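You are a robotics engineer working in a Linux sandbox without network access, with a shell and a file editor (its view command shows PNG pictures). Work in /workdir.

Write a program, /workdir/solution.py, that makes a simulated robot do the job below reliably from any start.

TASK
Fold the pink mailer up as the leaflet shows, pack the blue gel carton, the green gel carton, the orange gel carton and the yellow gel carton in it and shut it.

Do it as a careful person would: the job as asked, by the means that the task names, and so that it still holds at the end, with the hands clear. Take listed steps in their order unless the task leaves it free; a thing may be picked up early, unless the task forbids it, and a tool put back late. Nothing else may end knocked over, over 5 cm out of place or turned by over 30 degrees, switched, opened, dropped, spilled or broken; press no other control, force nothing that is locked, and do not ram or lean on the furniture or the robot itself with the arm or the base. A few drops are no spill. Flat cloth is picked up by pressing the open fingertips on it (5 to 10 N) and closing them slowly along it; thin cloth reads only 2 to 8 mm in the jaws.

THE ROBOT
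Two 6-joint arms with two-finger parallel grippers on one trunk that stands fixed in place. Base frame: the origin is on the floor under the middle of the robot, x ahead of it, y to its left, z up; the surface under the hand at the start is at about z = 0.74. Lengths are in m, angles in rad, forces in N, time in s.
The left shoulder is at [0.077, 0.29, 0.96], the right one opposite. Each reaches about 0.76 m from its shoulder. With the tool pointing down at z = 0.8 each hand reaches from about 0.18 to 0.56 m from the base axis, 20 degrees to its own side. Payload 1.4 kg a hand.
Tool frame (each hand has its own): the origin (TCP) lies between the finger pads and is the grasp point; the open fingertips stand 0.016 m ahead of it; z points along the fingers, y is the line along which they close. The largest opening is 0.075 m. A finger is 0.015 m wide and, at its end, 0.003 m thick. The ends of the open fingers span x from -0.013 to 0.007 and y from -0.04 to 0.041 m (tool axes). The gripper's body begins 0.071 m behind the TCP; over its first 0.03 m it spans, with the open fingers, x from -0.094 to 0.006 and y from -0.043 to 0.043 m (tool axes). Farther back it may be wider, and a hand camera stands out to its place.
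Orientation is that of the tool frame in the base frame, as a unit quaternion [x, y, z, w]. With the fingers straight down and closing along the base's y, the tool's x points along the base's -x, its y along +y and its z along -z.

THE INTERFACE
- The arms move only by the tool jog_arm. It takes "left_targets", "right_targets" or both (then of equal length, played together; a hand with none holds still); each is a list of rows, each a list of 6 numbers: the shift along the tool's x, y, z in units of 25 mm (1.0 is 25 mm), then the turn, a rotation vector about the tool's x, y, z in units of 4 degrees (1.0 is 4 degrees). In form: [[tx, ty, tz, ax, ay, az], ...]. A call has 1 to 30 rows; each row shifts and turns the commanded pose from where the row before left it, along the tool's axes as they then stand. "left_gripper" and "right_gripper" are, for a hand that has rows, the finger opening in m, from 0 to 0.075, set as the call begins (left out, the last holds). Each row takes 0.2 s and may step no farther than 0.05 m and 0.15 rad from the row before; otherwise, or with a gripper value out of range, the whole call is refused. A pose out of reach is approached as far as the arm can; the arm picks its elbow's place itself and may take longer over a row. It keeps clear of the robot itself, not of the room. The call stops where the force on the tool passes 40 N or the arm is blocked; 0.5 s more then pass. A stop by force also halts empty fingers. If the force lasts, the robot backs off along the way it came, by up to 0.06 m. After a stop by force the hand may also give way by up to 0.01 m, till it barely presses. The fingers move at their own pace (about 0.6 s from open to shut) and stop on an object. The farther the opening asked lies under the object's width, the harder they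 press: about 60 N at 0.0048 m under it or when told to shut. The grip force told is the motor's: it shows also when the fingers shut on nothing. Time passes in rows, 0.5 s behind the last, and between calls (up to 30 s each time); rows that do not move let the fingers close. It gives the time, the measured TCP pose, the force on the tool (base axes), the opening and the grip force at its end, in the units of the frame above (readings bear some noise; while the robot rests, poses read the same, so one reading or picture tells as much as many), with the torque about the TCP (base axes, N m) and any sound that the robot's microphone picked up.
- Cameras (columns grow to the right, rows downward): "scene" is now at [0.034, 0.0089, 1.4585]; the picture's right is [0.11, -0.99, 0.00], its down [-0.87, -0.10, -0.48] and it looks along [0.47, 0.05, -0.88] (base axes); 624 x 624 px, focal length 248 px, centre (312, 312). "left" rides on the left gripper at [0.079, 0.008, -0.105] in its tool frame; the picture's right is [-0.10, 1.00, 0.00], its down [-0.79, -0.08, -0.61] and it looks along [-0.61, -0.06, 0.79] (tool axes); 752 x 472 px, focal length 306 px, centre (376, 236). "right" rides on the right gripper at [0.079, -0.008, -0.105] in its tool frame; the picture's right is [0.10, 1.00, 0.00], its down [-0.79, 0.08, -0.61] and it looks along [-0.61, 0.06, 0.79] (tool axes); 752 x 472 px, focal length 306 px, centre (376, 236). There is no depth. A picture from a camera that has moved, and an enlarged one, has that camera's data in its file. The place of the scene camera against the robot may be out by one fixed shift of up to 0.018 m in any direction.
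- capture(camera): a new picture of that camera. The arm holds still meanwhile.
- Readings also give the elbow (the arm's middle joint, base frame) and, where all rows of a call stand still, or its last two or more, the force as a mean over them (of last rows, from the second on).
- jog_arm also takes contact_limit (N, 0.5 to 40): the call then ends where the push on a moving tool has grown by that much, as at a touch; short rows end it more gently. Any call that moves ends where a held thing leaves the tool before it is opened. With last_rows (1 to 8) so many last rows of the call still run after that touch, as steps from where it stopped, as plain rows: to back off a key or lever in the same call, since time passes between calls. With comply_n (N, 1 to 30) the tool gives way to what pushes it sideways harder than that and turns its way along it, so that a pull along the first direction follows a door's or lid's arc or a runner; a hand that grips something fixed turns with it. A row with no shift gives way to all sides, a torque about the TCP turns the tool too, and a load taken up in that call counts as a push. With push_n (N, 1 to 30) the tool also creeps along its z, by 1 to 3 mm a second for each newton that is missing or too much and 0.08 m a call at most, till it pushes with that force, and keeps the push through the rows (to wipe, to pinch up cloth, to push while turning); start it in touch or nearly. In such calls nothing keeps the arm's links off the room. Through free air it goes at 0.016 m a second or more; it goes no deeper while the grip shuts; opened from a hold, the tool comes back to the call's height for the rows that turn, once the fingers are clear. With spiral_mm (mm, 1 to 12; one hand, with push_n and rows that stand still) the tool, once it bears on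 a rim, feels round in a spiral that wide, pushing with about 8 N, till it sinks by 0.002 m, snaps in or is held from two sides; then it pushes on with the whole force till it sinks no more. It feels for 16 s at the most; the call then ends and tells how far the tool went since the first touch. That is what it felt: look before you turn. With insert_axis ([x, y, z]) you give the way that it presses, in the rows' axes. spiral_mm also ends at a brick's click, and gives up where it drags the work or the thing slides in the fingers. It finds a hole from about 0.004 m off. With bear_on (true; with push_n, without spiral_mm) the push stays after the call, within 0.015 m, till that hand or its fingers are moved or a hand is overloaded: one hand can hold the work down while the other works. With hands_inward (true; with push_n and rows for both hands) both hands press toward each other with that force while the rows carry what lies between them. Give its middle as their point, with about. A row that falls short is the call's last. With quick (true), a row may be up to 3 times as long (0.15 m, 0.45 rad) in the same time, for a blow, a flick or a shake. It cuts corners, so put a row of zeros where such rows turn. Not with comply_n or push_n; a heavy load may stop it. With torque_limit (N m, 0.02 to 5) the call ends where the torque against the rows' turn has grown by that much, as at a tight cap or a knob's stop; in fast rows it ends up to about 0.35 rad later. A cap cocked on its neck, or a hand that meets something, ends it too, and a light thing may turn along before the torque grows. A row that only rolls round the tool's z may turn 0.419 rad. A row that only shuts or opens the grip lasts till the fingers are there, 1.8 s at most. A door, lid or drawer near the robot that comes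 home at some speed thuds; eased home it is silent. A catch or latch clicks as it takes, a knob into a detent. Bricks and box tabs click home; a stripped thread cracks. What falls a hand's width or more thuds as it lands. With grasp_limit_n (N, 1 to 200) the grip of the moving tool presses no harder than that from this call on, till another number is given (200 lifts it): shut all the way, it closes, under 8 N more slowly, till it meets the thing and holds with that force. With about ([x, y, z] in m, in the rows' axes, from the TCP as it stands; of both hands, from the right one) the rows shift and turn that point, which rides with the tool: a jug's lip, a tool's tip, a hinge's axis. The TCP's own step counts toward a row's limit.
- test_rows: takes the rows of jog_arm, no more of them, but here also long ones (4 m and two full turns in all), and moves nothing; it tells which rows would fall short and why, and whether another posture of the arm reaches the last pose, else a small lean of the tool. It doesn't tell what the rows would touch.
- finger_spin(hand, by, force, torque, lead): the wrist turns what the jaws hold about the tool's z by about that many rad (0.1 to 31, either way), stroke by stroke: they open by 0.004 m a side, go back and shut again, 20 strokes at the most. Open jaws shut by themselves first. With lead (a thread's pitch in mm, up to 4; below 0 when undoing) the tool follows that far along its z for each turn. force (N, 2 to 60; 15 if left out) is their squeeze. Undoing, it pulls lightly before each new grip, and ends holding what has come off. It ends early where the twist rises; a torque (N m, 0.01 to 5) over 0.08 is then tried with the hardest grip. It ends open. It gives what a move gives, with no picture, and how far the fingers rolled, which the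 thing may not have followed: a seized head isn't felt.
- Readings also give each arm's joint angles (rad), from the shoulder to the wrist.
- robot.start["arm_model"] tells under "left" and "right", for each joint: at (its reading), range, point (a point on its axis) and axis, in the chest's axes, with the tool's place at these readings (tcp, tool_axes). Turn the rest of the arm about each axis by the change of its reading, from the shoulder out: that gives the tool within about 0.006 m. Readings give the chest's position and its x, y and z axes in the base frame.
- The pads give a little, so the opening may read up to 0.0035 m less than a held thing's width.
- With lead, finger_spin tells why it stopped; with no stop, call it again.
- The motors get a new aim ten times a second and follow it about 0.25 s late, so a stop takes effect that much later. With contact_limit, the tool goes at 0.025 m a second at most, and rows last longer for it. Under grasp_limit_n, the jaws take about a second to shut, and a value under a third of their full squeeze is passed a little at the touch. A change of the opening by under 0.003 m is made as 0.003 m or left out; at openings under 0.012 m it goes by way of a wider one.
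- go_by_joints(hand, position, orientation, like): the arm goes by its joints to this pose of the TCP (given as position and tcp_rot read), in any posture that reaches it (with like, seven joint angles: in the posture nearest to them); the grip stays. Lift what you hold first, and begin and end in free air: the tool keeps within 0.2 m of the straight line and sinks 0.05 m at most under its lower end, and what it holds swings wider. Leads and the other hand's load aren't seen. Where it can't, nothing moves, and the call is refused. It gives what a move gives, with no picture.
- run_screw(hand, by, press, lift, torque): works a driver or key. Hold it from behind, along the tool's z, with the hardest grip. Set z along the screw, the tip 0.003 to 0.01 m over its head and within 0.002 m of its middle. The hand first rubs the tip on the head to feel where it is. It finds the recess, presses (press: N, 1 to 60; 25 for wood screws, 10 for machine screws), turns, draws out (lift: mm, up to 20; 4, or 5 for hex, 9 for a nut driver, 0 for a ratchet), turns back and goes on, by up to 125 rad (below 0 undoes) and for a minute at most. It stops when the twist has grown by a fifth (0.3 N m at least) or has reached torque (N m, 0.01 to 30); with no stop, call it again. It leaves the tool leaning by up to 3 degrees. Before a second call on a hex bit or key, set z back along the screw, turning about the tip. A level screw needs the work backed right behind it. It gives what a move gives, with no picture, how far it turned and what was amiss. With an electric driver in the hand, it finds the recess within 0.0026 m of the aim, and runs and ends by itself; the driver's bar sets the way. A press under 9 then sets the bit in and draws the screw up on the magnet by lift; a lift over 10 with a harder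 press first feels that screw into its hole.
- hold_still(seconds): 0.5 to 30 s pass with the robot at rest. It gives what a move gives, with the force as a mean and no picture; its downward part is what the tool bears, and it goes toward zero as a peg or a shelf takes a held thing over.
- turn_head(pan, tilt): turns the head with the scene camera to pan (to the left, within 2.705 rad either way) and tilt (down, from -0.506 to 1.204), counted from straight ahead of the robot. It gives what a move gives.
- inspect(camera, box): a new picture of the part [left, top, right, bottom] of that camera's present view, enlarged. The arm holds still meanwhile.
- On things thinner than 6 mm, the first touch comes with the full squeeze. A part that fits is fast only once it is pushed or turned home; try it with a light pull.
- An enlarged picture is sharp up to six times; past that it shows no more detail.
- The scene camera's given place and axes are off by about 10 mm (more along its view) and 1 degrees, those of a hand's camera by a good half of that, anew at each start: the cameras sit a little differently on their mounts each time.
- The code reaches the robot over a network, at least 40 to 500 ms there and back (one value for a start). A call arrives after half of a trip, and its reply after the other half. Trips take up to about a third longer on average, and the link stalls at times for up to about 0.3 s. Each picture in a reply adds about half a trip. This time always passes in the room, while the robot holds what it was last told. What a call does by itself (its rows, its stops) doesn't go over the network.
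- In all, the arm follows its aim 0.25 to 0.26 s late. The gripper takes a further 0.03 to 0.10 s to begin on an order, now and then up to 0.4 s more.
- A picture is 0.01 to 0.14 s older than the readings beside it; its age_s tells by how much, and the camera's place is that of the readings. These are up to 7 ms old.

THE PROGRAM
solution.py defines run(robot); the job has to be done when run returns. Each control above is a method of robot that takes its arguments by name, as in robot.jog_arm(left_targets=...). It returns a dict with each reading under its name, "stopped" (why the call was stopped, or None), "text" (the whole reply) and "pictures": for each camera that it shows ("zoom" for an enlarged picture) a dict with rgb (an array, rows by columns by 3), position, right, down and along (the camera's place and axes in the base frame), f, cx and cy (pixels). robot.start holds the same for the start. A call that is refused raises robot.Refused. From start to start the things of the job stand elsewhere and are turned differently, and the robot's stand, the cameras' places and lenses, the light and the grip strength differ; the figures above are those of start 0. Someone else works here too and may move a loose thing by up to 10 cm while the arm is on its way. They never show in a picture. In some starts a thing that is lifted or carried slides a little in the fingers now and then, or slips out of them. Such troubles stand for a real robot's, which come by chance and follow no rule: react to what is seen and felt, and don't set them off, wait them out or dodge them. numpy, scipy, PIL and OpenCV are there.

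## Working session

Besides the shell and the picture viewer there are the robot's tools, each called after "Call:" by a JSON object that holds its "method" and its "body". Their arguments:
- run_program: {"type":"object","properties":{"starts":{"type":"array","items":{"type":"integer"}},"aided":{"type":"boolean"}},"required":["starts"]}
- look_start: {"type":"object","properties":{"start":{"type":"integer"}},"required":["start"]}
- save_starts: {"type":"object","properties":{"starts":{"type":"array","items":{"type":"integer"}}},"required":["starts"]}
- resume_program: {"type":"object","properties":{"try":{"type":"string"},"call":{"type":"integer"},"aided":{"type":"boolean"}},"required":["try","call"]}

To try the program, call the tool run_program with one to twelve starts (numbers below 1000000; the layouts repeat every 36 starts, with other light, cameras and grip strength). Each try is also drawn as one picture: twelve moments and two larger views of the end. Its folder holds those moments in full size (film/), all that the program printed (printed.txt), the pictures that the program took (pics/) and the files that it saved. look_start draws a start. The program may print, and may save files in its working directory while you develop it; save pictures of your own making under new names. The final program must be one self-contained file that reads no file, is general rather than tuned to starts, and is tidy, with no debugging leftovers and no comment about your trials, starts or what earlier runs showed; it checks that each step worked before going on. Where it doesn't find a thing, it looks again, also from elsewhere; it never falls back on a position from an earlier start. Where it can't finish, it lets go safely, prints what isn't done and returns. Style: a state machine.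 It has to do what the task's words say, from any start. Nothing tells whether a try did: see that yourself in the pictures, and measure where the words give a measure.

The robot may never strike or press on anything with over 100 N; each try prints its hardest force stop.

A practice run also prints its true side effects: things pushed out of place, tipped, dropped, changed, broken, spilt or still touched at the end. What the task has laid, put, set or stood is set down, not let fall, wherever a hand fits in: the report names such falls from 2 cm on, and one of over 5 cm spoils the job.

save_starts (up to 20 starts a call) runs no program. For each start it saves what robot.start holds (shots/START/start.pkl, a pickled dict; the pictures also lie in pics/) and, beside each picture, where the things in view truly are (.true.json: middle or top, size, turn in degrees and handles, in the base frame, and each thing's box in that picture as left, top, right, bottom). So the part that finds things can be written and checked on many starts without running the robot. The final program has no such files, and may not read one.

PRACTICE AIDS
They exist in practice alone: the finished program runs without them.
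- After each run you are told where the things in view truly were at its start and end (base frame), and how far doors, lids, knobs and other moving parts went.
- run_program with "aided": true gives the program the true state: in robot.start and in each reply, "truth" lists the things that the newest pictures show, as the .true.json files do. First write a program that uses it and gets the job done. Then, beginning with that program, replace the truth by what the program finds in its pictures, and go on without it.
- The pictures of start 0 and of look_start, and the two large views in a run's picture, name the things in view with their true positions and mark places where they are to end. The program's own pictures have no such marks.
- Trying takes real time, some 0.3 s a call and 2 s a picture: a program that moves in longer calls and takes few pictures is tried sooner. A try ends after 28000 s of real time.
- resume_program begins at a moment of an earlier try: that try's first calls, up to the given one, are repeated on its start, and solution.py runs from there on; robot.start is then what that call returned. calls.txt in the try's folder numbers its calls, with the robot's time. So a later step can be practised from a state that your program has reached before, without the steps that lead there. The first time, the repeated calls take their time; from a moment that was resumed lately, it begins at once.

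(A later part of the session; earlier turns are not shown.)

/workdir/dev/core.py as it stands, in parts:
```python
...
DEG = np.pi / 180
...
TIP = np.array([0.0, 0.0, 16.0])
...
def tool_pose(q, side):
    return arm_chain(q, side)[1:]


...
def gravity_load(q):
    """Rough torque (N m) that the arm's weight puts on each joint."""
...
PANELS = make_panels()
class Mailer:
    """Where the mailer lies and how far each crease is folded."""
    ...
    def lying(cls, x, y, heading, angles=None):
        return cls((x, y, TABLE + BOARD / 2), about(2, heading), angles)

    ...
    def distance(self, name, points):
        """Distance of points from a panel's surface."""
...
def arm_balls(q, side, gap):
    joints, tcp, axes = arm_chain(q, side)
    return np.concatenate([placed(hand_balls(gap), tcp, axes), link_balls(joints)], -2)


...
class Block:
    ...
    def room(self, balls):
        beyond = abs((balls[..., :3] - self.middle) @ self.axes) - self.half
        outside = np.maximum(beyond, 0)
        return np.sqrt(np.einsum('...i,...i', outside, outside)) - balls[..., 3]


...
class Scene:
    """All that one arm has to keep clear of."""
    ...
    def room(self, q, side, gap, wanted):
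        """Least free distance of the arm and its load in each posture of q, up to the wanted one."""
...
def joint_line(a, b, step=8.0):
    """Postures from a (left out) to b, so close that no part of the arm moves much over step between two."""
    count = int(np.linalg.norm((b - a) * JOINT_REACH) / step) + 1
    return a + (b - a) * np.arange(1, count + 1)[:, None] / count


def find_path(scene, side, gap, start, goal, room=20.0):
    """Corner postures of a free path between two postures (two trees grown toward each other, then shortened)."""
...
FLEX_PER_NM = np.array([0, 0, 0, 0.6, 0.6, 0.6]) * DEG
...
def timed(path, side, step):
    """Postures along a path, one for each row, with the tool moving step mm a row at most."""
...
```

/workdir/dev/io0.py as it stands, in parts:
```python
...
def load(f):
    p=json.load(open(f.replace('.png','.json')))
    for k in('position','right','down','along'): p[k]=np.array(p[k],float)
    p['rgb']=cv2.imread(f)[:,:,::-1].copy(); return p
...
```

Call:
{"method": "resume_program", "body": {"try": "031_start7", "call": 152, "aided": true}}

```text
start 7: the program ran to its end; ended at 841 s after 217 calls; force stops 1, the hardest at 49 N; side effects: box right inner is still touched; picture: runs/032_start7/film.png
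truly, at the start (base frame, m): pink mailer middle [0.402, -0.069, 0.741], turned -71.0 degrees; blue gel carton middle [0.419, -0.454, 0.766], turned -90.0 degrees; pink mailer inside top [0.406, -0.068, 0.743], turned -71.0 degrees; green gel carton middle [0.489, -0.457, 0.766], turned -95.0 degrees; orange gel carton middle [0.559, -0.461, 0.766], turned -92.0 degrees; yellow gel carton middle [0.629, -0.465, 0.766], turned -96.0 degrees; pink mailer front wall middle [0.309, -0.1, 0.741], turned to 0.0 degrees (shut 90.0, open 0.0); pink mailer left front ear middle [0.267, 0.028, 0.741], turned to -0.0 degrees (shut 90.0, open 0.0); pink mailer left outer wall middle [0.357, 0.064, 0.741], turned to 0.0 degrees (shut 90.0, open 0.0); pink mailer left wall top middle [0.346, 0.097, 0.741], turned to 0.0 degrees (shut 90.0, open 0.0); pink mailer left inner wall middle [0.335, 0.129, 0.741], turned to 0.0 degrees (shut 90.0, open 0.0); pink mailer right front ear middle [0.353, -0.227, 0.741], turned to -0.0 degrees (shut 90.0, open 0.0); pink mailer back wall middle [0.495, -0.038, 0.741], turned to -0.0 degrees (shut 90.0, open 0.0); pink mailer left back ear middle [0.451, 0.09, 0.741], turned to 0.0 degrees (shut 90.0, open 0.0); pink mailer right outer wall middle [0.446, -0.202, 0.741], turned to 0.0 degrees (shut 90.0, open 0.0); pink mailer right wall top middle [0.458, -0.235, 0.741], turned to 0.0 degrees (shut 90.0, open 0.0)
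truly, at the end (base frame, m): pink mailer middle [0.408, -0.021, 0.741], turned -103.0 degrees; pink mailer inside top [0.412, -0.022, 0.743], turned -103.0 degrees; green gel carton middle [0.489, -0.457, 0.766], turned -95.0 degrees; orange gel carton middle [0.559, -0.461, 0.766], turned -92.0 degrees; yellow gel carton middle [0.629, -0.465, 0.766], turned -96.0 degrees; pink mailer right wall top middle [0.387, -0.116, 0.806], turned to 42.8 degrees (shut 90.0, open 0.0); pink mailer right inner wall middle [0.394, -0.084, 0.817], turned to 23.1 degrees (shut 90.0, open 0.0); pink mailer right front ear middle [0.338, -0.098, 0.779], turned to 118.1 degrees (shut 90.0, open 0.0); pink mailer left front ear middle [0.385, 0.099, 0.78], turned to 76.7 degrees (shut 90.0, open 0.0); pink mailer right outer wall middle [0.385, -0.122, 0.773], turned to 97.9 degrees (shut 90.0, open 0.0); pink mailer front wall middle [0.333, -0.004, 0.771], turned to 71.1 degrees (shut 90.0, open 0.0); pink mailer left outer wall middle [0.439, 0.115, 0.741], turned to -0.0 degrees (shut 90.0, open 0.0); pink mailer right back ear middle [0.438, -0.121, 0.779], turned to 119.0 degrees (shut 90.0, open 0.0); pink mailer left back ear middle [0.487, 0.086, 0.778], turned to 56.6 degrees (shut 90.0, open 0.0); pink mailer left wall top middle [0.447, 0.149, 0.742], turned to 0.3 degrees (shut 90.0, open 0.0); pink mailer back wall middle [0.483, -0.038, 0.771], turned to 70.8 degrees (shut 90.0, open 0.0)
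truly, parts that move: pink mailer front wall turns from 90 (shut) to 0 (open) degrees: 0 at the start, 0 to 88.2 on the way, 71.1 at the end; pink mailer left front ear turns from 90 (shut) to 0 (open) degrees: -0 at the start, -1.1 to 133 on the way, 76.7 at the end; pink mailer left outer wall turns from 90 (shut) to 0 (open) degrees: 0 at the start, -0.1 to 1.9 on the way, -0 at the end; pink mailer left wall top turns from 90 (shut) to 0 (open) degrees: 0 at the start, -0.1 to 5.4 on the way, 0.3 at the end; pink mailer left inner wall turns from 90 (shut) to 0 (open) degrees: 0 at the start, 0 to 38.9 on the way, 18.6 at the end; pink mailer right front ear turns from 90 (shut) to 0 (open) degrees: -0 at the start, -1.1 to 134.1 on the way, 118.1 at the end; pink mailer back wall turns from 90 (shut) to 0 (open) degrees: -0 at the start, -0 to 80.4 on the way, 70.8 at the end; pink mailer left back ear turns from 90 (shut) to 0 (open) degrees: 0 at the start, 0 to 97.9 on the way, 56.6 at the end
 -1 | LfrontE=131 | moved 0 0 -0 -0
 at 12   l t748 gap 0.0 lag 1 -1 -0 rot 0 -0 0 F -0 0 -0 |  | moved 0 0 -0 -0
 at 12   l t752 gap 0.0 lag 0 0 0 rot 0 0 0 F -0 0 0 |  | moved 0 0 -0 -0
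 held    l t752 gap 0.0 lag 0 0 0 rot 0 0 0 F -0 0 0 |  | moved 0 0 -0 -0
 at 15   l t758 gap 0.0 lag -3 1 -0 rot -0 0 0 F -1 -0 2 | LfrontE=77 | moved 0 0 -0 -0
seen [407. -35.] lid -11.0 front=78 back=72 RfrontE=78 RbackE=77 Rinner=19 Rwing=18 LfrontE=78 LbackE=57 Linner=19 guessed ['left front ear'] t 777.5
plan right cost 0.00 tip [224.7 -30.    2.8] z [-6.2  0.  -7.9] x [ -0. -10.  -0.]
plan left cost 0.01 tip [-80.  -30.    3.4] z [-3.7  1.7 -9.1] x [ 2.6 -9.3 -2.8]
 hold    l t794 gap 0.0 lag 2 -2 -2 rot -0 -1 0 F -0 0 -17 | LfrontE=77 | moved 0 0 -0 -0
 at 2    r t808 gap 0.0 lag 10 -1 -1 rot -0 -2 -1 F -7 0 -6 |  | moved 0 0 -0 -0
 at 3    r t813 gap 0.0 lag -2 -2 -2 rot -0 0 0 F -2 0 1 | Router=11 Rtop=7 Rinner=32 Louter=0 | moved -5 1 -0 -0
 at 4    r t816 gap 0.0 lag -2 1 1 rot 0 1 -0 F -1 -0 0 | Router=22 Rtop=9 Rinner=34 | moved -5 1 -0 -0
 at 5    r t820 gap 0.0 lag -1 1 1 rot -0 0 0 F -2 -0 -1 | Router=40 Rtop=9 Rinner=33 | moved -5 1 -0 -0
 at 6    r t824 gap 0.0 lag -1 -1 -1 rot 0 0 0 F -2 0 -1 | Router=58 Rtop=8 Rinner=31 | moved -5 1 -0 -0
 at 7    r t825 gap 38.8 lag 1 -1 -2 rot -0 -0 -0 F -4 -0 -4 | RbackE=85 Router=77 Rtop=6 Rinner=28 | moved -5 1 -0 -0
 at 8    r t829 gap 44.1 lag 2 -0 0 rot -0 -0 -0 F -5 0 -6 | RbackE=94 Router=92 Rtop=8 Rinner=29 | moved -5 1 -0 -0
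 at 9    r t831 gap 46.7 lag 4 -0 3 rot -0 -0 -0 F -4 -0 -8 | front=76 back=71 RbackE=115 Router=97 Rtop=28 Rinner=39 | moved -5 1 -0 -0
 at 10   r t832 gap 46.7 lag 4 -1 13 rot -1 1 -0 F -8 -0 -17 | front=73 RbackE=121 Router=99 Rtop=37 | moved -5 1 -0 -0
 at 11   r t834 gap 39.1 lag -2 -0 21 rot -1 2 -0 F -10 0 -29 | front=70 RbackE=123 Rinner=41 | moved -5 1 -0 -0
 at 12   r t836 gap 31.9 lag -8 -2 25 rot -0 3 0 F -8 1 -36 | back=72 RbackE=125 Router=100 Rtop=38 Rinner=42 | moved -5 1 -0 -0
 at 13   r t837 gap 23.2 lag -16 -2 31 rot 1 5 1 F -3 2 -38 | front=71 RbackE=126 Rinner=43 | moved -5 1 -0 -0
 at 14   r t839 gap 15.2 lag -20 -1 34 rot 1 6 0 F -1 3 -37 | RbackE=129 Rtop=40 Rinner=41 | moved -5 1 -0 -0
 rolled  r t839 gap 15.2 lag -20 -1 34 rot 1 6 0 F -1 3 -37 | front=72 | moved -5 1 -0 -0
TROUBLE the arm was stopped: stopped in row 2 (right hand): the force on the tool passed its limit at 49 N (the readings are from after the stop); the commanded pose is now the measured one
```

```bash
cd /workdir && head -50 runs/032_start7/printed.txt | cut -c1-150; ls runs/032_start7/pics | grep png | tail -4
```

```text
seen [381.  -1.] lid 0.0  t 392.3
seen [381.  -1.] lid 0.0 front=81 back=76 Rinner=19 guessed ['front', 'back', 'right inner'] t 392.3
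plan left cost 0.10 tip [-206.5  -12.     1.4] z [ 0.4  2.6 -9.7] x [ 0.1 -9.7 -2.6]
 shut    l t418 gap 59.3 lag -4 -7 -3 rot -1 1 0 F -2 1 -20 | LfrontE=-1 LbackE=1 | moved -1 -1 1 0
 roll    l t421 gap 57.8 lag -3 -6 -3 rot -1 0 0 F -2 -0 -13 | Linner=13 | moved -1 -1 1 0
 roll    l t424 gap 56.2 lag -2 -5 -3 rot -1 -0 0 F -0 -0 -10 | Ltop=2 Linner=26 | moved -1 -1 1 0
 roll    l t427 gap 55.9 lag 0 -4 -3 rot -1 -0 1 F 0 1 -9 | Ltop=3 Linner=39 | moved -1 -1 1 0
 off     l t440 gap 55.1 lag -1 -0 -1 rot 0 0 -0 F 2 -1 2 | Ltop=0 Linner=19 | moved -1 -1 1 0
seen [380.   0.] lid 0.0 front=81 back=76 Rinner=19 Linner=19 guessed ['left inner'] t 443.9
plan right cost 0.03 tip [157.   81.5  22.5] z [-5.4 -2.2 -8.1] x [-6.4 -5.2  5.7]
plan left cost 0.00 tip [-70.  -30.    3.5] z [ 3.1 -2.7 -9.1] x [-9.5 -0.4 -3.1]
 hold    l t462 gap 0.0 lag -1 1 -3 rot 0 1 -0 F 0 0 -18 | back=73 RfrontE=-1 | moved 20 -6 -0 -3
 at 4    r t477 gap 0.0 lag -0 5 -2 rot 1 0 -0 F -1 -1 -0 | RbackE=12 Rwing=1 | moved 20 -6 -0 -3
 at 7    r t481 gap 0.0 lag 6 1 -1 rot -0 -1 -1 F -4 -2 -2 | RbackE=79 Rwing=11 Louter=2 | moved 20 -7 4 -3
 at 10   r t487 gap 0.0 lag -1 -1 3 rot -0 1 0 F -3 1 -2 | back=66 RbackE=126 Rwing=20 Louter=1 | moved 20 -7 -0 -3
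 at 12   r t491 gap 0.0 lag 4 5 0 rot 0 -0 -1 F -4 2 -3 | back=62 RbackE=147 Rwing=22 | moved 19 -5 -0 -2
 at 12   r t495 gap 0.0 lag -1 3 1 rot 0 -0 -0 F -3 1 -2 | RbackE=146 Rwing=28 | moved 18 -3 -0 -1
 at 12   r t499 gap 0.0 lag -1 2 1 rot 1 -0 -0 F -3 0 -1 |  | moved 18 -3 1 -1
 at 12   r t504 gap 0.0 lag -1 2 1 rot 1 -0 -0 F -2 -0 0 |  | moved 18 -3 -0 -1
 held    r t504 gap 0.0 lag -1 2 1 rot 1 -0 -0 F -2 -0 0 |  | moved 18 -3 -0 -1
 at 15   r t510 gap 0.0 lag 2 -6 -1 rot -2 -0 -0 F 1 3 -2 | RbackE=78 | moved 17 3 -0 2
seen [384. -17.] lid 3.0 front=81 back=63 RbackE=78 Rinner=19 Rwing=28 Linner=19 guessed ['right back ear'] t 529.1
plan left cost 0.02 tip [-157.    87.1   18.1] z [ 8.7  0.  -5. ] x [-2.9 -8.1 -5.1]
plan right cost 0.00 tip [ 70.  -30.    3.7] z [ 2.2  3.4 -9.1] x [-2.6 -8.8 -3.9]
 hold    r t545 gap 0.0 lag 0 -2 0 rot -1 0 0 F 0 1 -23 | back=72 lid=-1 RbackE=77 Rwing=20 | moved 0 0 -0 -0
 at 4    l t561 gap 0.0 lag 1 -0 2 rot 0 -0 0 F 0 -0 -0 | LbackE=24 | moved 0 0 -0 -0
 at 7    l t565 gap 0.0 lag 1 -1 1 rot 0 -0 -0 F 1 -0 -0 | LbackE=63 | moved 0 0 -0 -0
 at 10   l t571 gap 0.0 lag -3 -1 -4 rot -1 1 1 F 6 1 -2 | LbackE=93 Lwing=2 | moved 4 8 -0 -5
 at 12   l t574 gap 0.0 lag -3 9 4 rot 1 0 1 F 8 1 -3 | LbackE=97 Lwing=8 | moved 15 20 1 -13
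 at 12   l t578 gap 0.0 lag 1 8 4 rot 2 -0 1 F 8 -0 -3 | LbackE=98 Lwing=11 | moved 17 21 1 -14
 at 12   l t583 gap 0.0 lag 3 5 3 rot 1 -1 0 F 6 -1 -2 | Lwing=16 | moved 18 22 -0 -15
 at 12   l t587 gap 0.0 lag 14 -13 2 rot -1 -1 -3 F -0 -1 1 | LbackE=57 | moved 18 22 -0 -14
 held    l t587 gap 0.0 lag 14 -13 2 rot -1 -1 -3 F -0 -1 1 | back=80 | moved 18 22 -0 -14
 at 15   l t593 gap 0.0 lag -1 -3 -2 rot -1 0 0 F -2 -1 2 |  | moved 18 22 -0 -14
seen [407. -35.] lid -11.0 front=81 back=80 RbackE=77 Rinner=19 Rwing=20 LbackE=78 Linner=19 Lwing=16 guessed ['left back ear'] t 611.3
plan right cost 0.01 tip [157.  -79.7  23.8] z [-7.4  0.6 -6.7] x [ 6.7  0.2 -7.4]
plan left cost 0.02 tip [-70.  -30.    3.4] z [-3.7  1.7 -9.1] x [ 2.6 -9.3 -2.8]
 hold    l t628 gap 0.0 lag 2 -2 -2 rot -0 -0 -1 F -0 0 -16 | back=72 lid=0 LbackE=57 Lwing=2 | moved 0 0 -0 -0
 at 4    r t645 gap 0.0 lag 1 -5 -1 rot -1 -0 0 F 0 1 1 | front=88 RfrontE=13 | moved 0 0 -0 -0
 at 7    r t649 gap 0.0 lag -2 4 2 rot 1 0 -0 F -2 1 -2 | front=88 RfrontE=67 | moved 0 0 -0 -0
 at 10   r t653 gap 0.0 lag -1 -2 1 rot -0 0 0 F -3 1 -3 | front=80 RfrontE=108 | moved 0 0 -0 -0
 at 12   r t657 gap 0.0 lag -1 -4 -1 rot -1 0 0 F -2 0 -3 | front=78 RfrontE=134 | moved 0 0 -0 -0
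 at 12   r t661 gap 0.0 lag -0 -4 -2 rot -1 -0 0 F -1 0 -2 |  | moved 0 0 -0 -0
 at 12   r t665 gap 0.0 lag 0 -2 -2 rot -0 -0 0 F -1 0 -1 | RfrontE=133 | moved 0 0 -0 -0
 at 12   r t669 gap 0.0 lag 1 -2 -2 rot -0 -0 0 F -1 0 -1 |  | moved 0 0 -0 -0
 held    r t669 gap 0.0 lag 1 -2 -2 rot -0 -0 0 F -1 0 -1 |  | moved 0 0 -0 -0
 at 15   r t676 gap 0.0 lag 2 1 -1 rot 0 -0 -0 F 1 -1 2 | RfrontE=79 | moved 0 0 -0 -0
seen [407. -35.] lid -11.0 front=78 back=72 RfrontE=78 RbackE=77 Rinner=19 Rwing=20 LbackE=57 Linner=19 guessed ['right front ear'] t 694.9
plan left cost 0.00 tip [-157.   -78.6   23.5] z [ 5.4  2.2 -8.1] x [ 8.2 -3.6  4.5]
plan right cost 0.00 tip [ 70.  -30.    3.5] z [-3.1 -2.7 -9.1] x [ 9.5 -0.4 -3.1]
344_scene.png
373_scene.png
384_scene.png
418_scene.png
```

```bash
cd /workdir
cd dev && cat > f3.py <<'E'
from feas import *
log=pickle.load(open('/workdir/runs/032_start7/log.pkl','rb'))
A={'front':81*DEG,'back':76*DEG,'left inner':19*DEG,'right inner':19*DEG}
m=Mailer.lying(380,0,-90*DEG,A)
off=np.array([0.75,-0.16,0.75,-0.67,-1.69,0.77])*DEG
L=[(c,r,t) for n,c,r,t,s in log if n=='left' and 440<t<464]
for c,r,t in L:
    q=r+off-FLEX_PER_NM*gravity_load(r); tcp,R=tool_pose(q,1)
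    b=arm_balls(q,1,0)
    d={k:round(float((m.distance(k,b[:,:3])-b[:,3]).min())) for k in PANELS}
    print(t,q/DEG,(tcp+R@TIP-m.place)@m.axes,{k:v for k,v in d.items() if v<40})
q0=L[1][1]+off; 
for c,r,t in L[2:]:
    q1=r+off
    line=joint_line(q0,q1); print(t,Scene(m).room(line,1,0,60).round().astype(int)[::3]); q0=q1
E
python3 f3.py
```

```text
443.9 [68.5  5.2 97.5 74.1  0.1 -0.4] [-548.2 -222.1  227.8] {}
452.1 [-32.8  41.   94.8  47.9 -23.8  58. ] [-68.2 -33.1  30. ] {'base': 26, 'front': 29}
453.8 [-32.8  44.4  95.6  43.9 -23.8  58. ] [-67.9 -32.7   4.7] {'base': 0, 'front': 25, 'left front ear': 38, 'left outer': 30}
455.2 [-32.3  44.5  96.   43.4 -24.   58.5] [-70.5 -31.2   2.3] {'base': -2, 'front': 27, 'left front ear': 38, 'left outer': 27}
456.7 [-32.4  44.4  95.6  43.7 -23.5  58.5] [-70.  -29.4   3.8] {'base': -1, 'front': 28, 'left front ear': 39, 'left outer': 28}
458.0 [-32.1  44.4  95.7  43.8 -23.9  58.9] [-71.1 -29.8   3.7] {'base': -1, 'front': 28, 'left front ear': 39, 'left outer': 27}
459.4 [-32.4  44.5  95.7  43.4 -23.7  58.2] [-69.7 -29.8   2.8] {'base': -2, 'front': 28, 'left front ear': 39, 'left outer': 28}
461.6 [-32.5  44.8  95.6  43.3 -23.   58.3] [-70.5 -29.    0.8] {'base': -4, 'front': 28, 'left front ear': 39, 'left outer': 27}
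453.8 [21  6]
455.2 [-1]
456.7 [0]
458.0 [0]
459.4 [-1]
461.6 [-3]
```

```bash
cd /workdir/dev && cat >> f3.py <<'E'
q0=L[0][1]+off; q1=L[1][1]+off
path=find_path(Scene(m),1,0,q0,q1,15.0); print(len(path),np.array(path)/DEG)
rows=timed(path,1,35.0); print(len(rows),Scene(m).room(rows,1,0,60).round().astype(int))
x=q0.copy(); out=[]
for r in np.r_[rows,[rows[-1]]*3]:
    for i in range(4): x=x+(r-x)*(1-np.exp(-0.05/0.2))
    out.append(x)
print(Scene(m).room(np.array(out),1,0,60).round().astype(int))
for q in rows[-12:]:
    b=arm_balls(q,1,0); d={k:(m.distance(k,b[:,:3])-b[:,3]) for k in PANELS}; k=min(d,key=lambda k:d[k].min()); print(k,d[k].argmin(),d[k].min().round(),end='; ')
E
python3 f3.py | tail -8
```

```text
 [-28.2  37.4  95.9  51.  -18.5  52.2]
 [-32.4  40.7  94.9  48.3 -23.5  57.5]
 [-32.4  40.8  94.9  48.2 -23.5  57.5]
 [-32.8  41.   94.8  48.  -23.9  58. ]
 [-32.8  41.   94.8  48.  -23.9  58. ]]
26 [60 60 60 60 60 60 60 60 60 60 60 60 60 60 60 60 60 60 46 24 15 22 33 41 37 27]
[60 60 60 60 60 60 60 60 60 60 60 60 60 60 60 60 60 60 57 37 18 16 26 35 43 33 29 27 27]
left wing 14 136.0; left wing 14 109.0; left wing 14 84.0; left wing 13 59.0; left wing 6 40.0; left wing 6 22.0; left wing 16 15.0; left wing 16 22.0; lid 16 33.0; lid 16 41.0; base 0 36.0; base 0 26.0; 
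```

```bash
cd /workdir/dev && cat > rollsim.py <<'E'
import numpy as np
from scipy.optimize import minimize
D=np.pi/180; L=np.array([63,6.8])
def pt(th,d):
    c=np.cumsum(th); p=np.array([L[0]*np.cos(c[0])+L[1]*np.cos(c[1])+d*np.cos(c[2]),L[0]*np.sin(c[0])+L[1]*np.sin(c[1])+d*np.sin(c[2])])
    return p+3*np.array([np.sin(c[2]),-np.cos(c[2])])
def sim(path,mu=0.6,ks=(1,1.3,1),dt=2.5,rest0=19,show=False):
    "path: tip points (relative to outer hinge); dt seconds between them"
    ks=np.array(ks,float); rest=np.array([0,0,rest0*D]); th=rest.copy(); d=None; out=[]
    fine=np.concatenate([np.linspace(a,b,7)[1:] for a,b in zip(path,path[1:])]); fn=0
    for i,p in enumerate(fine):
        if d is None:
            c=th.sum(); h=pt(th,0); e=np.array([np.cos(c),np.sin(c)])
            if (p-h)@np.array([-e[1],e[0]])<0: continue
            d=(p-h)@e
        for it in range(3):
            f=lambda x:0.5*(ks*(x[:3]-rest)**2).sum()+mu*fn*np.sqrt((x[3]*50-d)**2+1e-3)
            r=minimize(f,np.r_[th,d/50],constraints={'type':'eq','fun':lambda x:(pt(x[:3],x[3]*50)-p)/50},method='SLSQP',options={'ftol':1e-11,'maxiter':200}).x
            J=np.array([(pt(r[:3]+1e-5*e,r[3]*50)-pt(r[:3],r[3]*50))/1e-5 for e in np.eye(3)])
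            F=np.linalg.lstsq(J,ks*(r[:3]-rest),rcond=None)[0]; c=r[:3].sum(); fn=max(F@np.array([-np.sin(c),np.cos(c)]),0)
        th,d=r[:3],r[3]*50
        tgt=np.maximum(rest,0.64*(th-10*D)); tgt=np.minimum(tgt,th+10*D); rest+=(tgt-rest)*(1-np.exp(-dt/6/3))
        if i%6==5: out.append([*(th/D),d])
    return np.array(out)
if __name__=='__main__':
  np.set_printoptions(precision=0,suppress=True,linewidth=200)
  old=np.array([(0,0,19),(12,6,24),(24,12,30),(37,18,35),(50,24,40),(62,30,45),(73,37,50),(83,45,55)])*D
  P=[pt(old[0],50)-(0,4)]+[pt(s,36) for s in old[1:]]
  print(sim(P).T)
  for d,shapes in((48,[(10,3,24),(24,6,27),(38,8,30),(51,12,34),(62,18,39),(70,26,45),(75,36,52),(77,47,59),(78,57,66)]),
                  (48,[(8,3,24),(20,7,28),(32,11,32),(44,16,37),(55,23,43),(64,31,49),(70,40,55),(74,49,61),(77,58,67)])):
    P=np.array([pt(old[0],50)-(0,4)]+[pt(np.array(s)*D,d) for s in shapes]); print('path',P.T+[[108.3],[1.4]])
    for mu,ks,off in((0.6,(1,1.3,1),(0,0)),(1,(1,1,1),(0,0)),(0.3,(1,1.3,1),(0,0)),(0.6,(1,1.3,1),(4,4)),(0.6,(1,1.3,1),(-4,-4)),(0.6,(1,1.3,1),(4,-4)),(0.6,(1,1.3,1),(-4,4))):
        o=sim(P+off*np.r_[0,np.ones(len(P)-1)][:,None],mu,ks); print(mu,ks,off,'outer',o[:,0],'top+inner',o[:,1]+o[:,2],'d',o[:,3])
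E
python3 rollsim.py
```

```text
[[12. 27. 39. 52. 64. 75. 85.]
 [ 5.  8. 14. 21. 28. 35. 43.]
 [25. 28. 34. 39. 44. 50. 56.]
 [36. 34. 34. 34. 34. 34. 34.]]
path [[226. 217. 200. 177. 148. 118.  94.  77.  71.  71.]
 [ 11.  40.  69.  91. 104. 107. 100.  86.  69.  53.]]
0.6 (1, 1.3, 1) (0, 0) outer [10. 23. 37. 50. 61. 69. 74. 76. 77.] top+inner [ 26.  34.  40.  48.  59.  72.  89. 107. 123.] d [48. 48. 49. 49. 49. 49. 49. 49. 49.]
1 (1, 1, 1) (0, 0) outer [10. 23. 36. 49. 60. 68. 73. 75. 76.] top+inner [ 27.  35.  41.  49.  59.  73.  89. 107. 123.] d [48. 48. 49. 49. 49. 49. 49. 49. 49.]
0.3 (1, 1.3, 1) (0, 0) outer [10. 23. 36. 49. 60. 69. 74. 76. 67.] top+inner [ 27.  35.  42.  49.  60.  73.  89. 107. 127.] d [48. 49. 49. 49. 49. 49. 50. 50. 60.]
0.6 (1, 1.3, 1) (4, 4) outer [10. 23. 35. 47. 57. 63. 67. 68. 67.] top+inner [ 27.  35.  41.  49.  60.  74.  91. 108. 124.] d [53. 54. 55. 55. 55. 55. 55. 55. 55.]
0.6 (1, 1.3, 1) (-4, -4) outer [ 9. 24. 39. 53. 66. 75. 82. 85. 87.] top+inner [ 27.  34.  40.  47.  56.  70.  86. 105. 123.] d [43. 42. 42. 42. 42. 43. 43. 43. 43.]
0.6 (1, 1.3, 1) (4, -4) outer [ 8. 21. 33. 45. 55. 64. 70. 73. 73.] top+inner [ 25.  33.  43.  54.  66.  80.  97. 114. 130.] d [50. 49. 49. 49. 49. 49. 49. 49. 51.]
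0.6 (1, 1.3, 1) (-4, 4) outer [12. 26. 39. 52. 64. 72. 77. 78. 78.] top+inner [ 28.  35.  41.  47.  55.  67.  83. 101. 117.] d [46. 48. 50. 51. 51. 51. 51. 51. 51.]
path [[226. 218. 204. 182. 154. 124.  98.  82.  74.  72.]
 [ 11.  37.  64.  85.  99. 102.  95.  82.  67.  52.]]
0.6 (1, 1.3, 1) (0, 0) outer [ 9. 21. 33. 45. 56. 65. 71. 75. 78.] top+inner [ 25.  33.  41.  52.  65.  79.  94. 110. 125.] d [48. 47. 47. 47. 47. 47. 47. 47. 48.]
1 (1, 1, 1) (0, 0) outer [ 8. 20. 32. 44. 55. 64. 70. 74. 76.] top+inner [ 26.  34.  42.  52.  66.  80.  95. 110. 125.] d [48. 48. 48. 48. 48. 48. 48. 48. 48.]
0.3 (1, 1.3, 1) (0, 0) outer [ 9. 21. 33. 45. 56. 65. 71. 72. 64.] top+inner [ 26.  34.  41.  51.  64.  79.  94. 112. 130.] d [48. 48. 47. 47. 47. 47. 47. 51. 62.]
0.6 (1, 1.3, 1) (4, 4) outer [ 9. 20. 32. 42. 52. 59. 64. 66. 67.] top+inner [ 26.  33.  41.  51.  65.  80.  95. 111. 125.] d [53. 53. 53. 53. 53. 53. 53. 53. 54.]
0.6 (1, 1.3, 1) (-4, -4) outer [ 8. 22. 34. 47. 60. 71. 78. 84. 83.] top+inner [ 26.  32.  42.  52.  65.  78.  93. 109. 126.] d [43. 41. 41. 41. 41. 41. 41. 41. 47.]
0.6 (1, 1.3, 1) (4, -4) outer [ 7. 18. 29. 39. 50. 59. 66. 70. 69.] top+inner [ 24.  33.  44.  57.  72.  87. 102. 117. 133.] d [50. 49. 48. 48. 48. 48. 48. 48. 53.]
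0.6 (1, 1.3, 1) (-4, 4) outer [10. 23. 37. 50. 61. 70. 75. 78. 80.] top+inner [ 28.  34.  39.  46.  58.  71.  87. 102. 118.] d [46. 47. 47. 47. 47. 47. 48. 48. 48.]
```

```bash
cd /workdir/dev && cat > f3.py <<'E'
from rollsim import *
np.set_printoptions(precision=0,suppress=True,linewidth=200)
old=np.array([(0,0,19),(12,6,24),(24,12,30),(37,18,35),(50,24,40),(62,30,45),(73,37,50)])*D
P=[pt(old[0],50)-(0,4)]+[pt(s,36)+(5,0) for s in old[1:]]
print('real: 11,7,32 22,9,34 40,9,33 58,8,31 77,6,28 92,8,29')
for mu,ks in((0.02,(1,1,1)),(0.15,(1,1,1)),(0.02,(1,2,1)),(0.02,(0.6,1.3,1)),(0.3,(0.5,1.3,1))):
    print(mu,ks,sim(P,mu,ks,3.5).round().astype(int).tolist())
E
python3 f3.py
```

```text
real: 11,7,32 22,9,34 40,9,33 58,8,31 77,6,28 92,8,29
0.02 (1, 1, 1) [[11, 5, 23, 41], [24, 10, 27, 39], [38, 14, 30, 36], [52, 20, 33, 33], [64, 29, 37, 31], [61, 46, 49, 44]]
0.15 (1, 1, 1) [[11, 5, 23, 41], [24, 9, 27, 39], [37, 14, 31, 37], [50, 22, 35, 35], [60, 33, 39, 35], [67, 45, 46, 38]]
0.02 (1, 2, 1) [[12, 3, 24, 40], [26, 5, 27, 38], [41, 7, 30, 34], [58, 8, 32, 29], [75, 8, 32, 22], [94, 7, 29, 13]]
0.02 (0.6, 1.3, 1) [[12, 3, 22, 40], [27, 5, 24, 37], [43, 6, 26, 33], [60, 7, 26, 28], [77, 7, 26, 21], [95, 6, 24, 13]]
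0.3 (0.5, 1.3, 1) [[13, 2, 22, 40], [28, 4, 23, 37], [44, 5, 25, 33], [61, 6, 26, 28], [78, 6, 25, 21], [95, 5, 24, 13]]
```

```bash
cd /workdir/dev && cat > f3.py <<'E'
from rollsim import *
np.set_printoptions(precision=0,suppress=True,linewidth=200)
shapes=[(10,2,23,51),(25,4,26,52),(40,6,29,52),(54,8,33,52),(66,10,38,52),(75,14,45,52),(80,20,54,51),(82,28,64,50),(83,38,74,48)]
P=np.array([pt(np.array([0,0,19])*D,50)-(0,4)]+[pt(np.array(s[:3])*D,s[3]) for s in shapes]); print('path',P.T+[[108.3],[1.4]])
for dt in (2.5,0.8):
  print('dt',dt)
  for mu,ks,off in((0.02,(1,2,1),(0,0)),(0.2,(1,2,1),(0,0)),(0.6,(1,2,1),(0,0)),(0.3,(0.5,1.3,1),(0,0)),(0.2,(1,2,1),(3,3)),(0.2,(1,2,1),(-3,-3)),(0.2,(1,2,1),(3,-3)),(0.2,(1,2,1),(-3,3))):
    o=sim(P+off*np.r_[0,np.ones(len(P)-1)][:,None],mu,ks,dt); print(mu,ks,off,'outer',o[:,0],'top+inner',o[3:,1]+o[3:,2],'d',o[:,3])
E
python3 f3.py
```

```text
path [[226. 220. 204. 178. 147. 117.  91.  74.  65.  65.]
 [ 11.  41.  72.  96. 110. 114. 109.  95.  78.  60.]]
dt 2.5
0.02 (1, 2, 1) (0, 0) outer [10. 23. 37. 51. 63. 74. 82. 83. 71.] top+inner [ 48.  53.  61.  72.  91. 119.] d [51. 53. 54. 55. 54. 53. 49. 48. 62.]
0.2 (1, 2, 1) (0, 0) outer [10. 23. 37. 51. 64. 73. 78. 79. 77.] top+inner [ 46.  52.  62.  77.  95. 115.] d [51. 53. 54. 54. 54. 54. 54. 54. 55.]
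0.6 (1, 2, 1) (0, 0) outer [10. 24. 38. 53. 65. 74. 78. 80. 79.] top+inner [ 44.  50.  61.  77.  94. 114.] d [51. 53. 53. 53. 53. 53. 53. 53. 53.]
0.3 (0.5, 1.3, 1) (0, 0) outer [ 11.  26.  42.  57.  71.  84.  97. 112. 127.] top+inner [35. 39. 43. 43. 37. 23.] d [51. 52. 51. 50. 49. 45. 35. 20.  2.]
0.2 (1, 2, 1) (3, 3) outer [10. 23. 36. 50. 61. 69. 73. 74. 72.] top+inner [ 46.  53.  64.  79.  97. 116.] d [55. 58. 58. 58. 58. 58. 58. 58. 58.]
0.2 (1, 2, 1) (-3, -3) outer [10. 24. 39. 54. 67. 77. 82. 85. 81.] top+inner [ 46.  51.  60.  75.  93. 116.] d [47. 48. 49. 49. 50. 50. 49. 49. 55.]
0.2 (1, 2, 1) (3, -3) outer [ 8. 21. 36. 50. 62. 71. 76. 78. 73.] top+inner [ 46.  54.  65.  81.  99. 121.] d [53. 53. 53. 52. 52. 52. 52. 52. 58.]
0.2 (1, 2, 1) (-3, 3) outer [11. 25. 39. 53. 65. 74. 79. 80. 78.] top+inner [ 46.  51.  60.  74.  92. 111.] d [49. 53. 55. 56. 57. 57. 57. 57. 57.]
dt 0.8
0.02 (1, 2, 1) (0, 0) outer [10. 22. 35. 47. 56. 62. 64. 62. 56.] top+inner [ 54.  65.  78.  93. 109. 126.] d [51. 53. 55. 58. 61. 66. 69. 74. 77.]
0.2 (1, 2, 1) (0, 0) outer [10. 23. 36. 48. 59. 68. 73. 74. 69.] top+inner [ 51.  60.  70.  83.  99. 119.] d [51. 53. 55. 56. 58. 59. 59. 59. 64.]
0.6 (1, 2, 1) (0, 0) outer [10. 23. 37. 51. 63. 72. 76. 78. 77.] top+inner [ 47.  54.  64.  79.  96. 115.] d [51. 53. 54. 55. 55. 55. 55. 55. 55.]
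0.3 (0.5, 1.3, 1) (0, 0) outer [11. 26. 41. 55. 67. 78. 89. 99. 98.] top+inner [ 38.  45.  54.  60.  69. 103.] d [51. 52. 52. 51. 51. 49. 42. 31. 31.]
0.2 (1, 2, 1) (3, 3) outer [10. 22. 35. 46. 57. 65. 69. 70. 68.] top+inner [ 51.  59.  69.  83. 100. 118.] d [55. 58. 59. 61. 62. 62. 62. 62. 62.]
0.2 (1, 2, 1) (-3, -3) outer [10. 23. 37. 50. 61. 70. 76. 77. 70.] top+inner [ 52.  60.  71.  83. 100. 121.] d [47. 49. 50. 52. 55. 57. 57. 58. 66.]
0.2 (1, 2, 1) (3, -3) outer [ 8. 21. 34. 47. 59. 68. 73. 75. 66.] top+inner [ 50.  59.  70.  84. 101. 124.] d [53. 54. 54. 54. 54. 54. 55. 55. 64.]
0.2 (1, 2, 1) (-3, 3) outer [11. 24. 37. 49. 59. 67. 72. 73. 71.] top+inner [ 53.  61.  70.  83.  98. 115.] d [49. 53. 56. 59. 62. 64. 64. 64. 65.]
```

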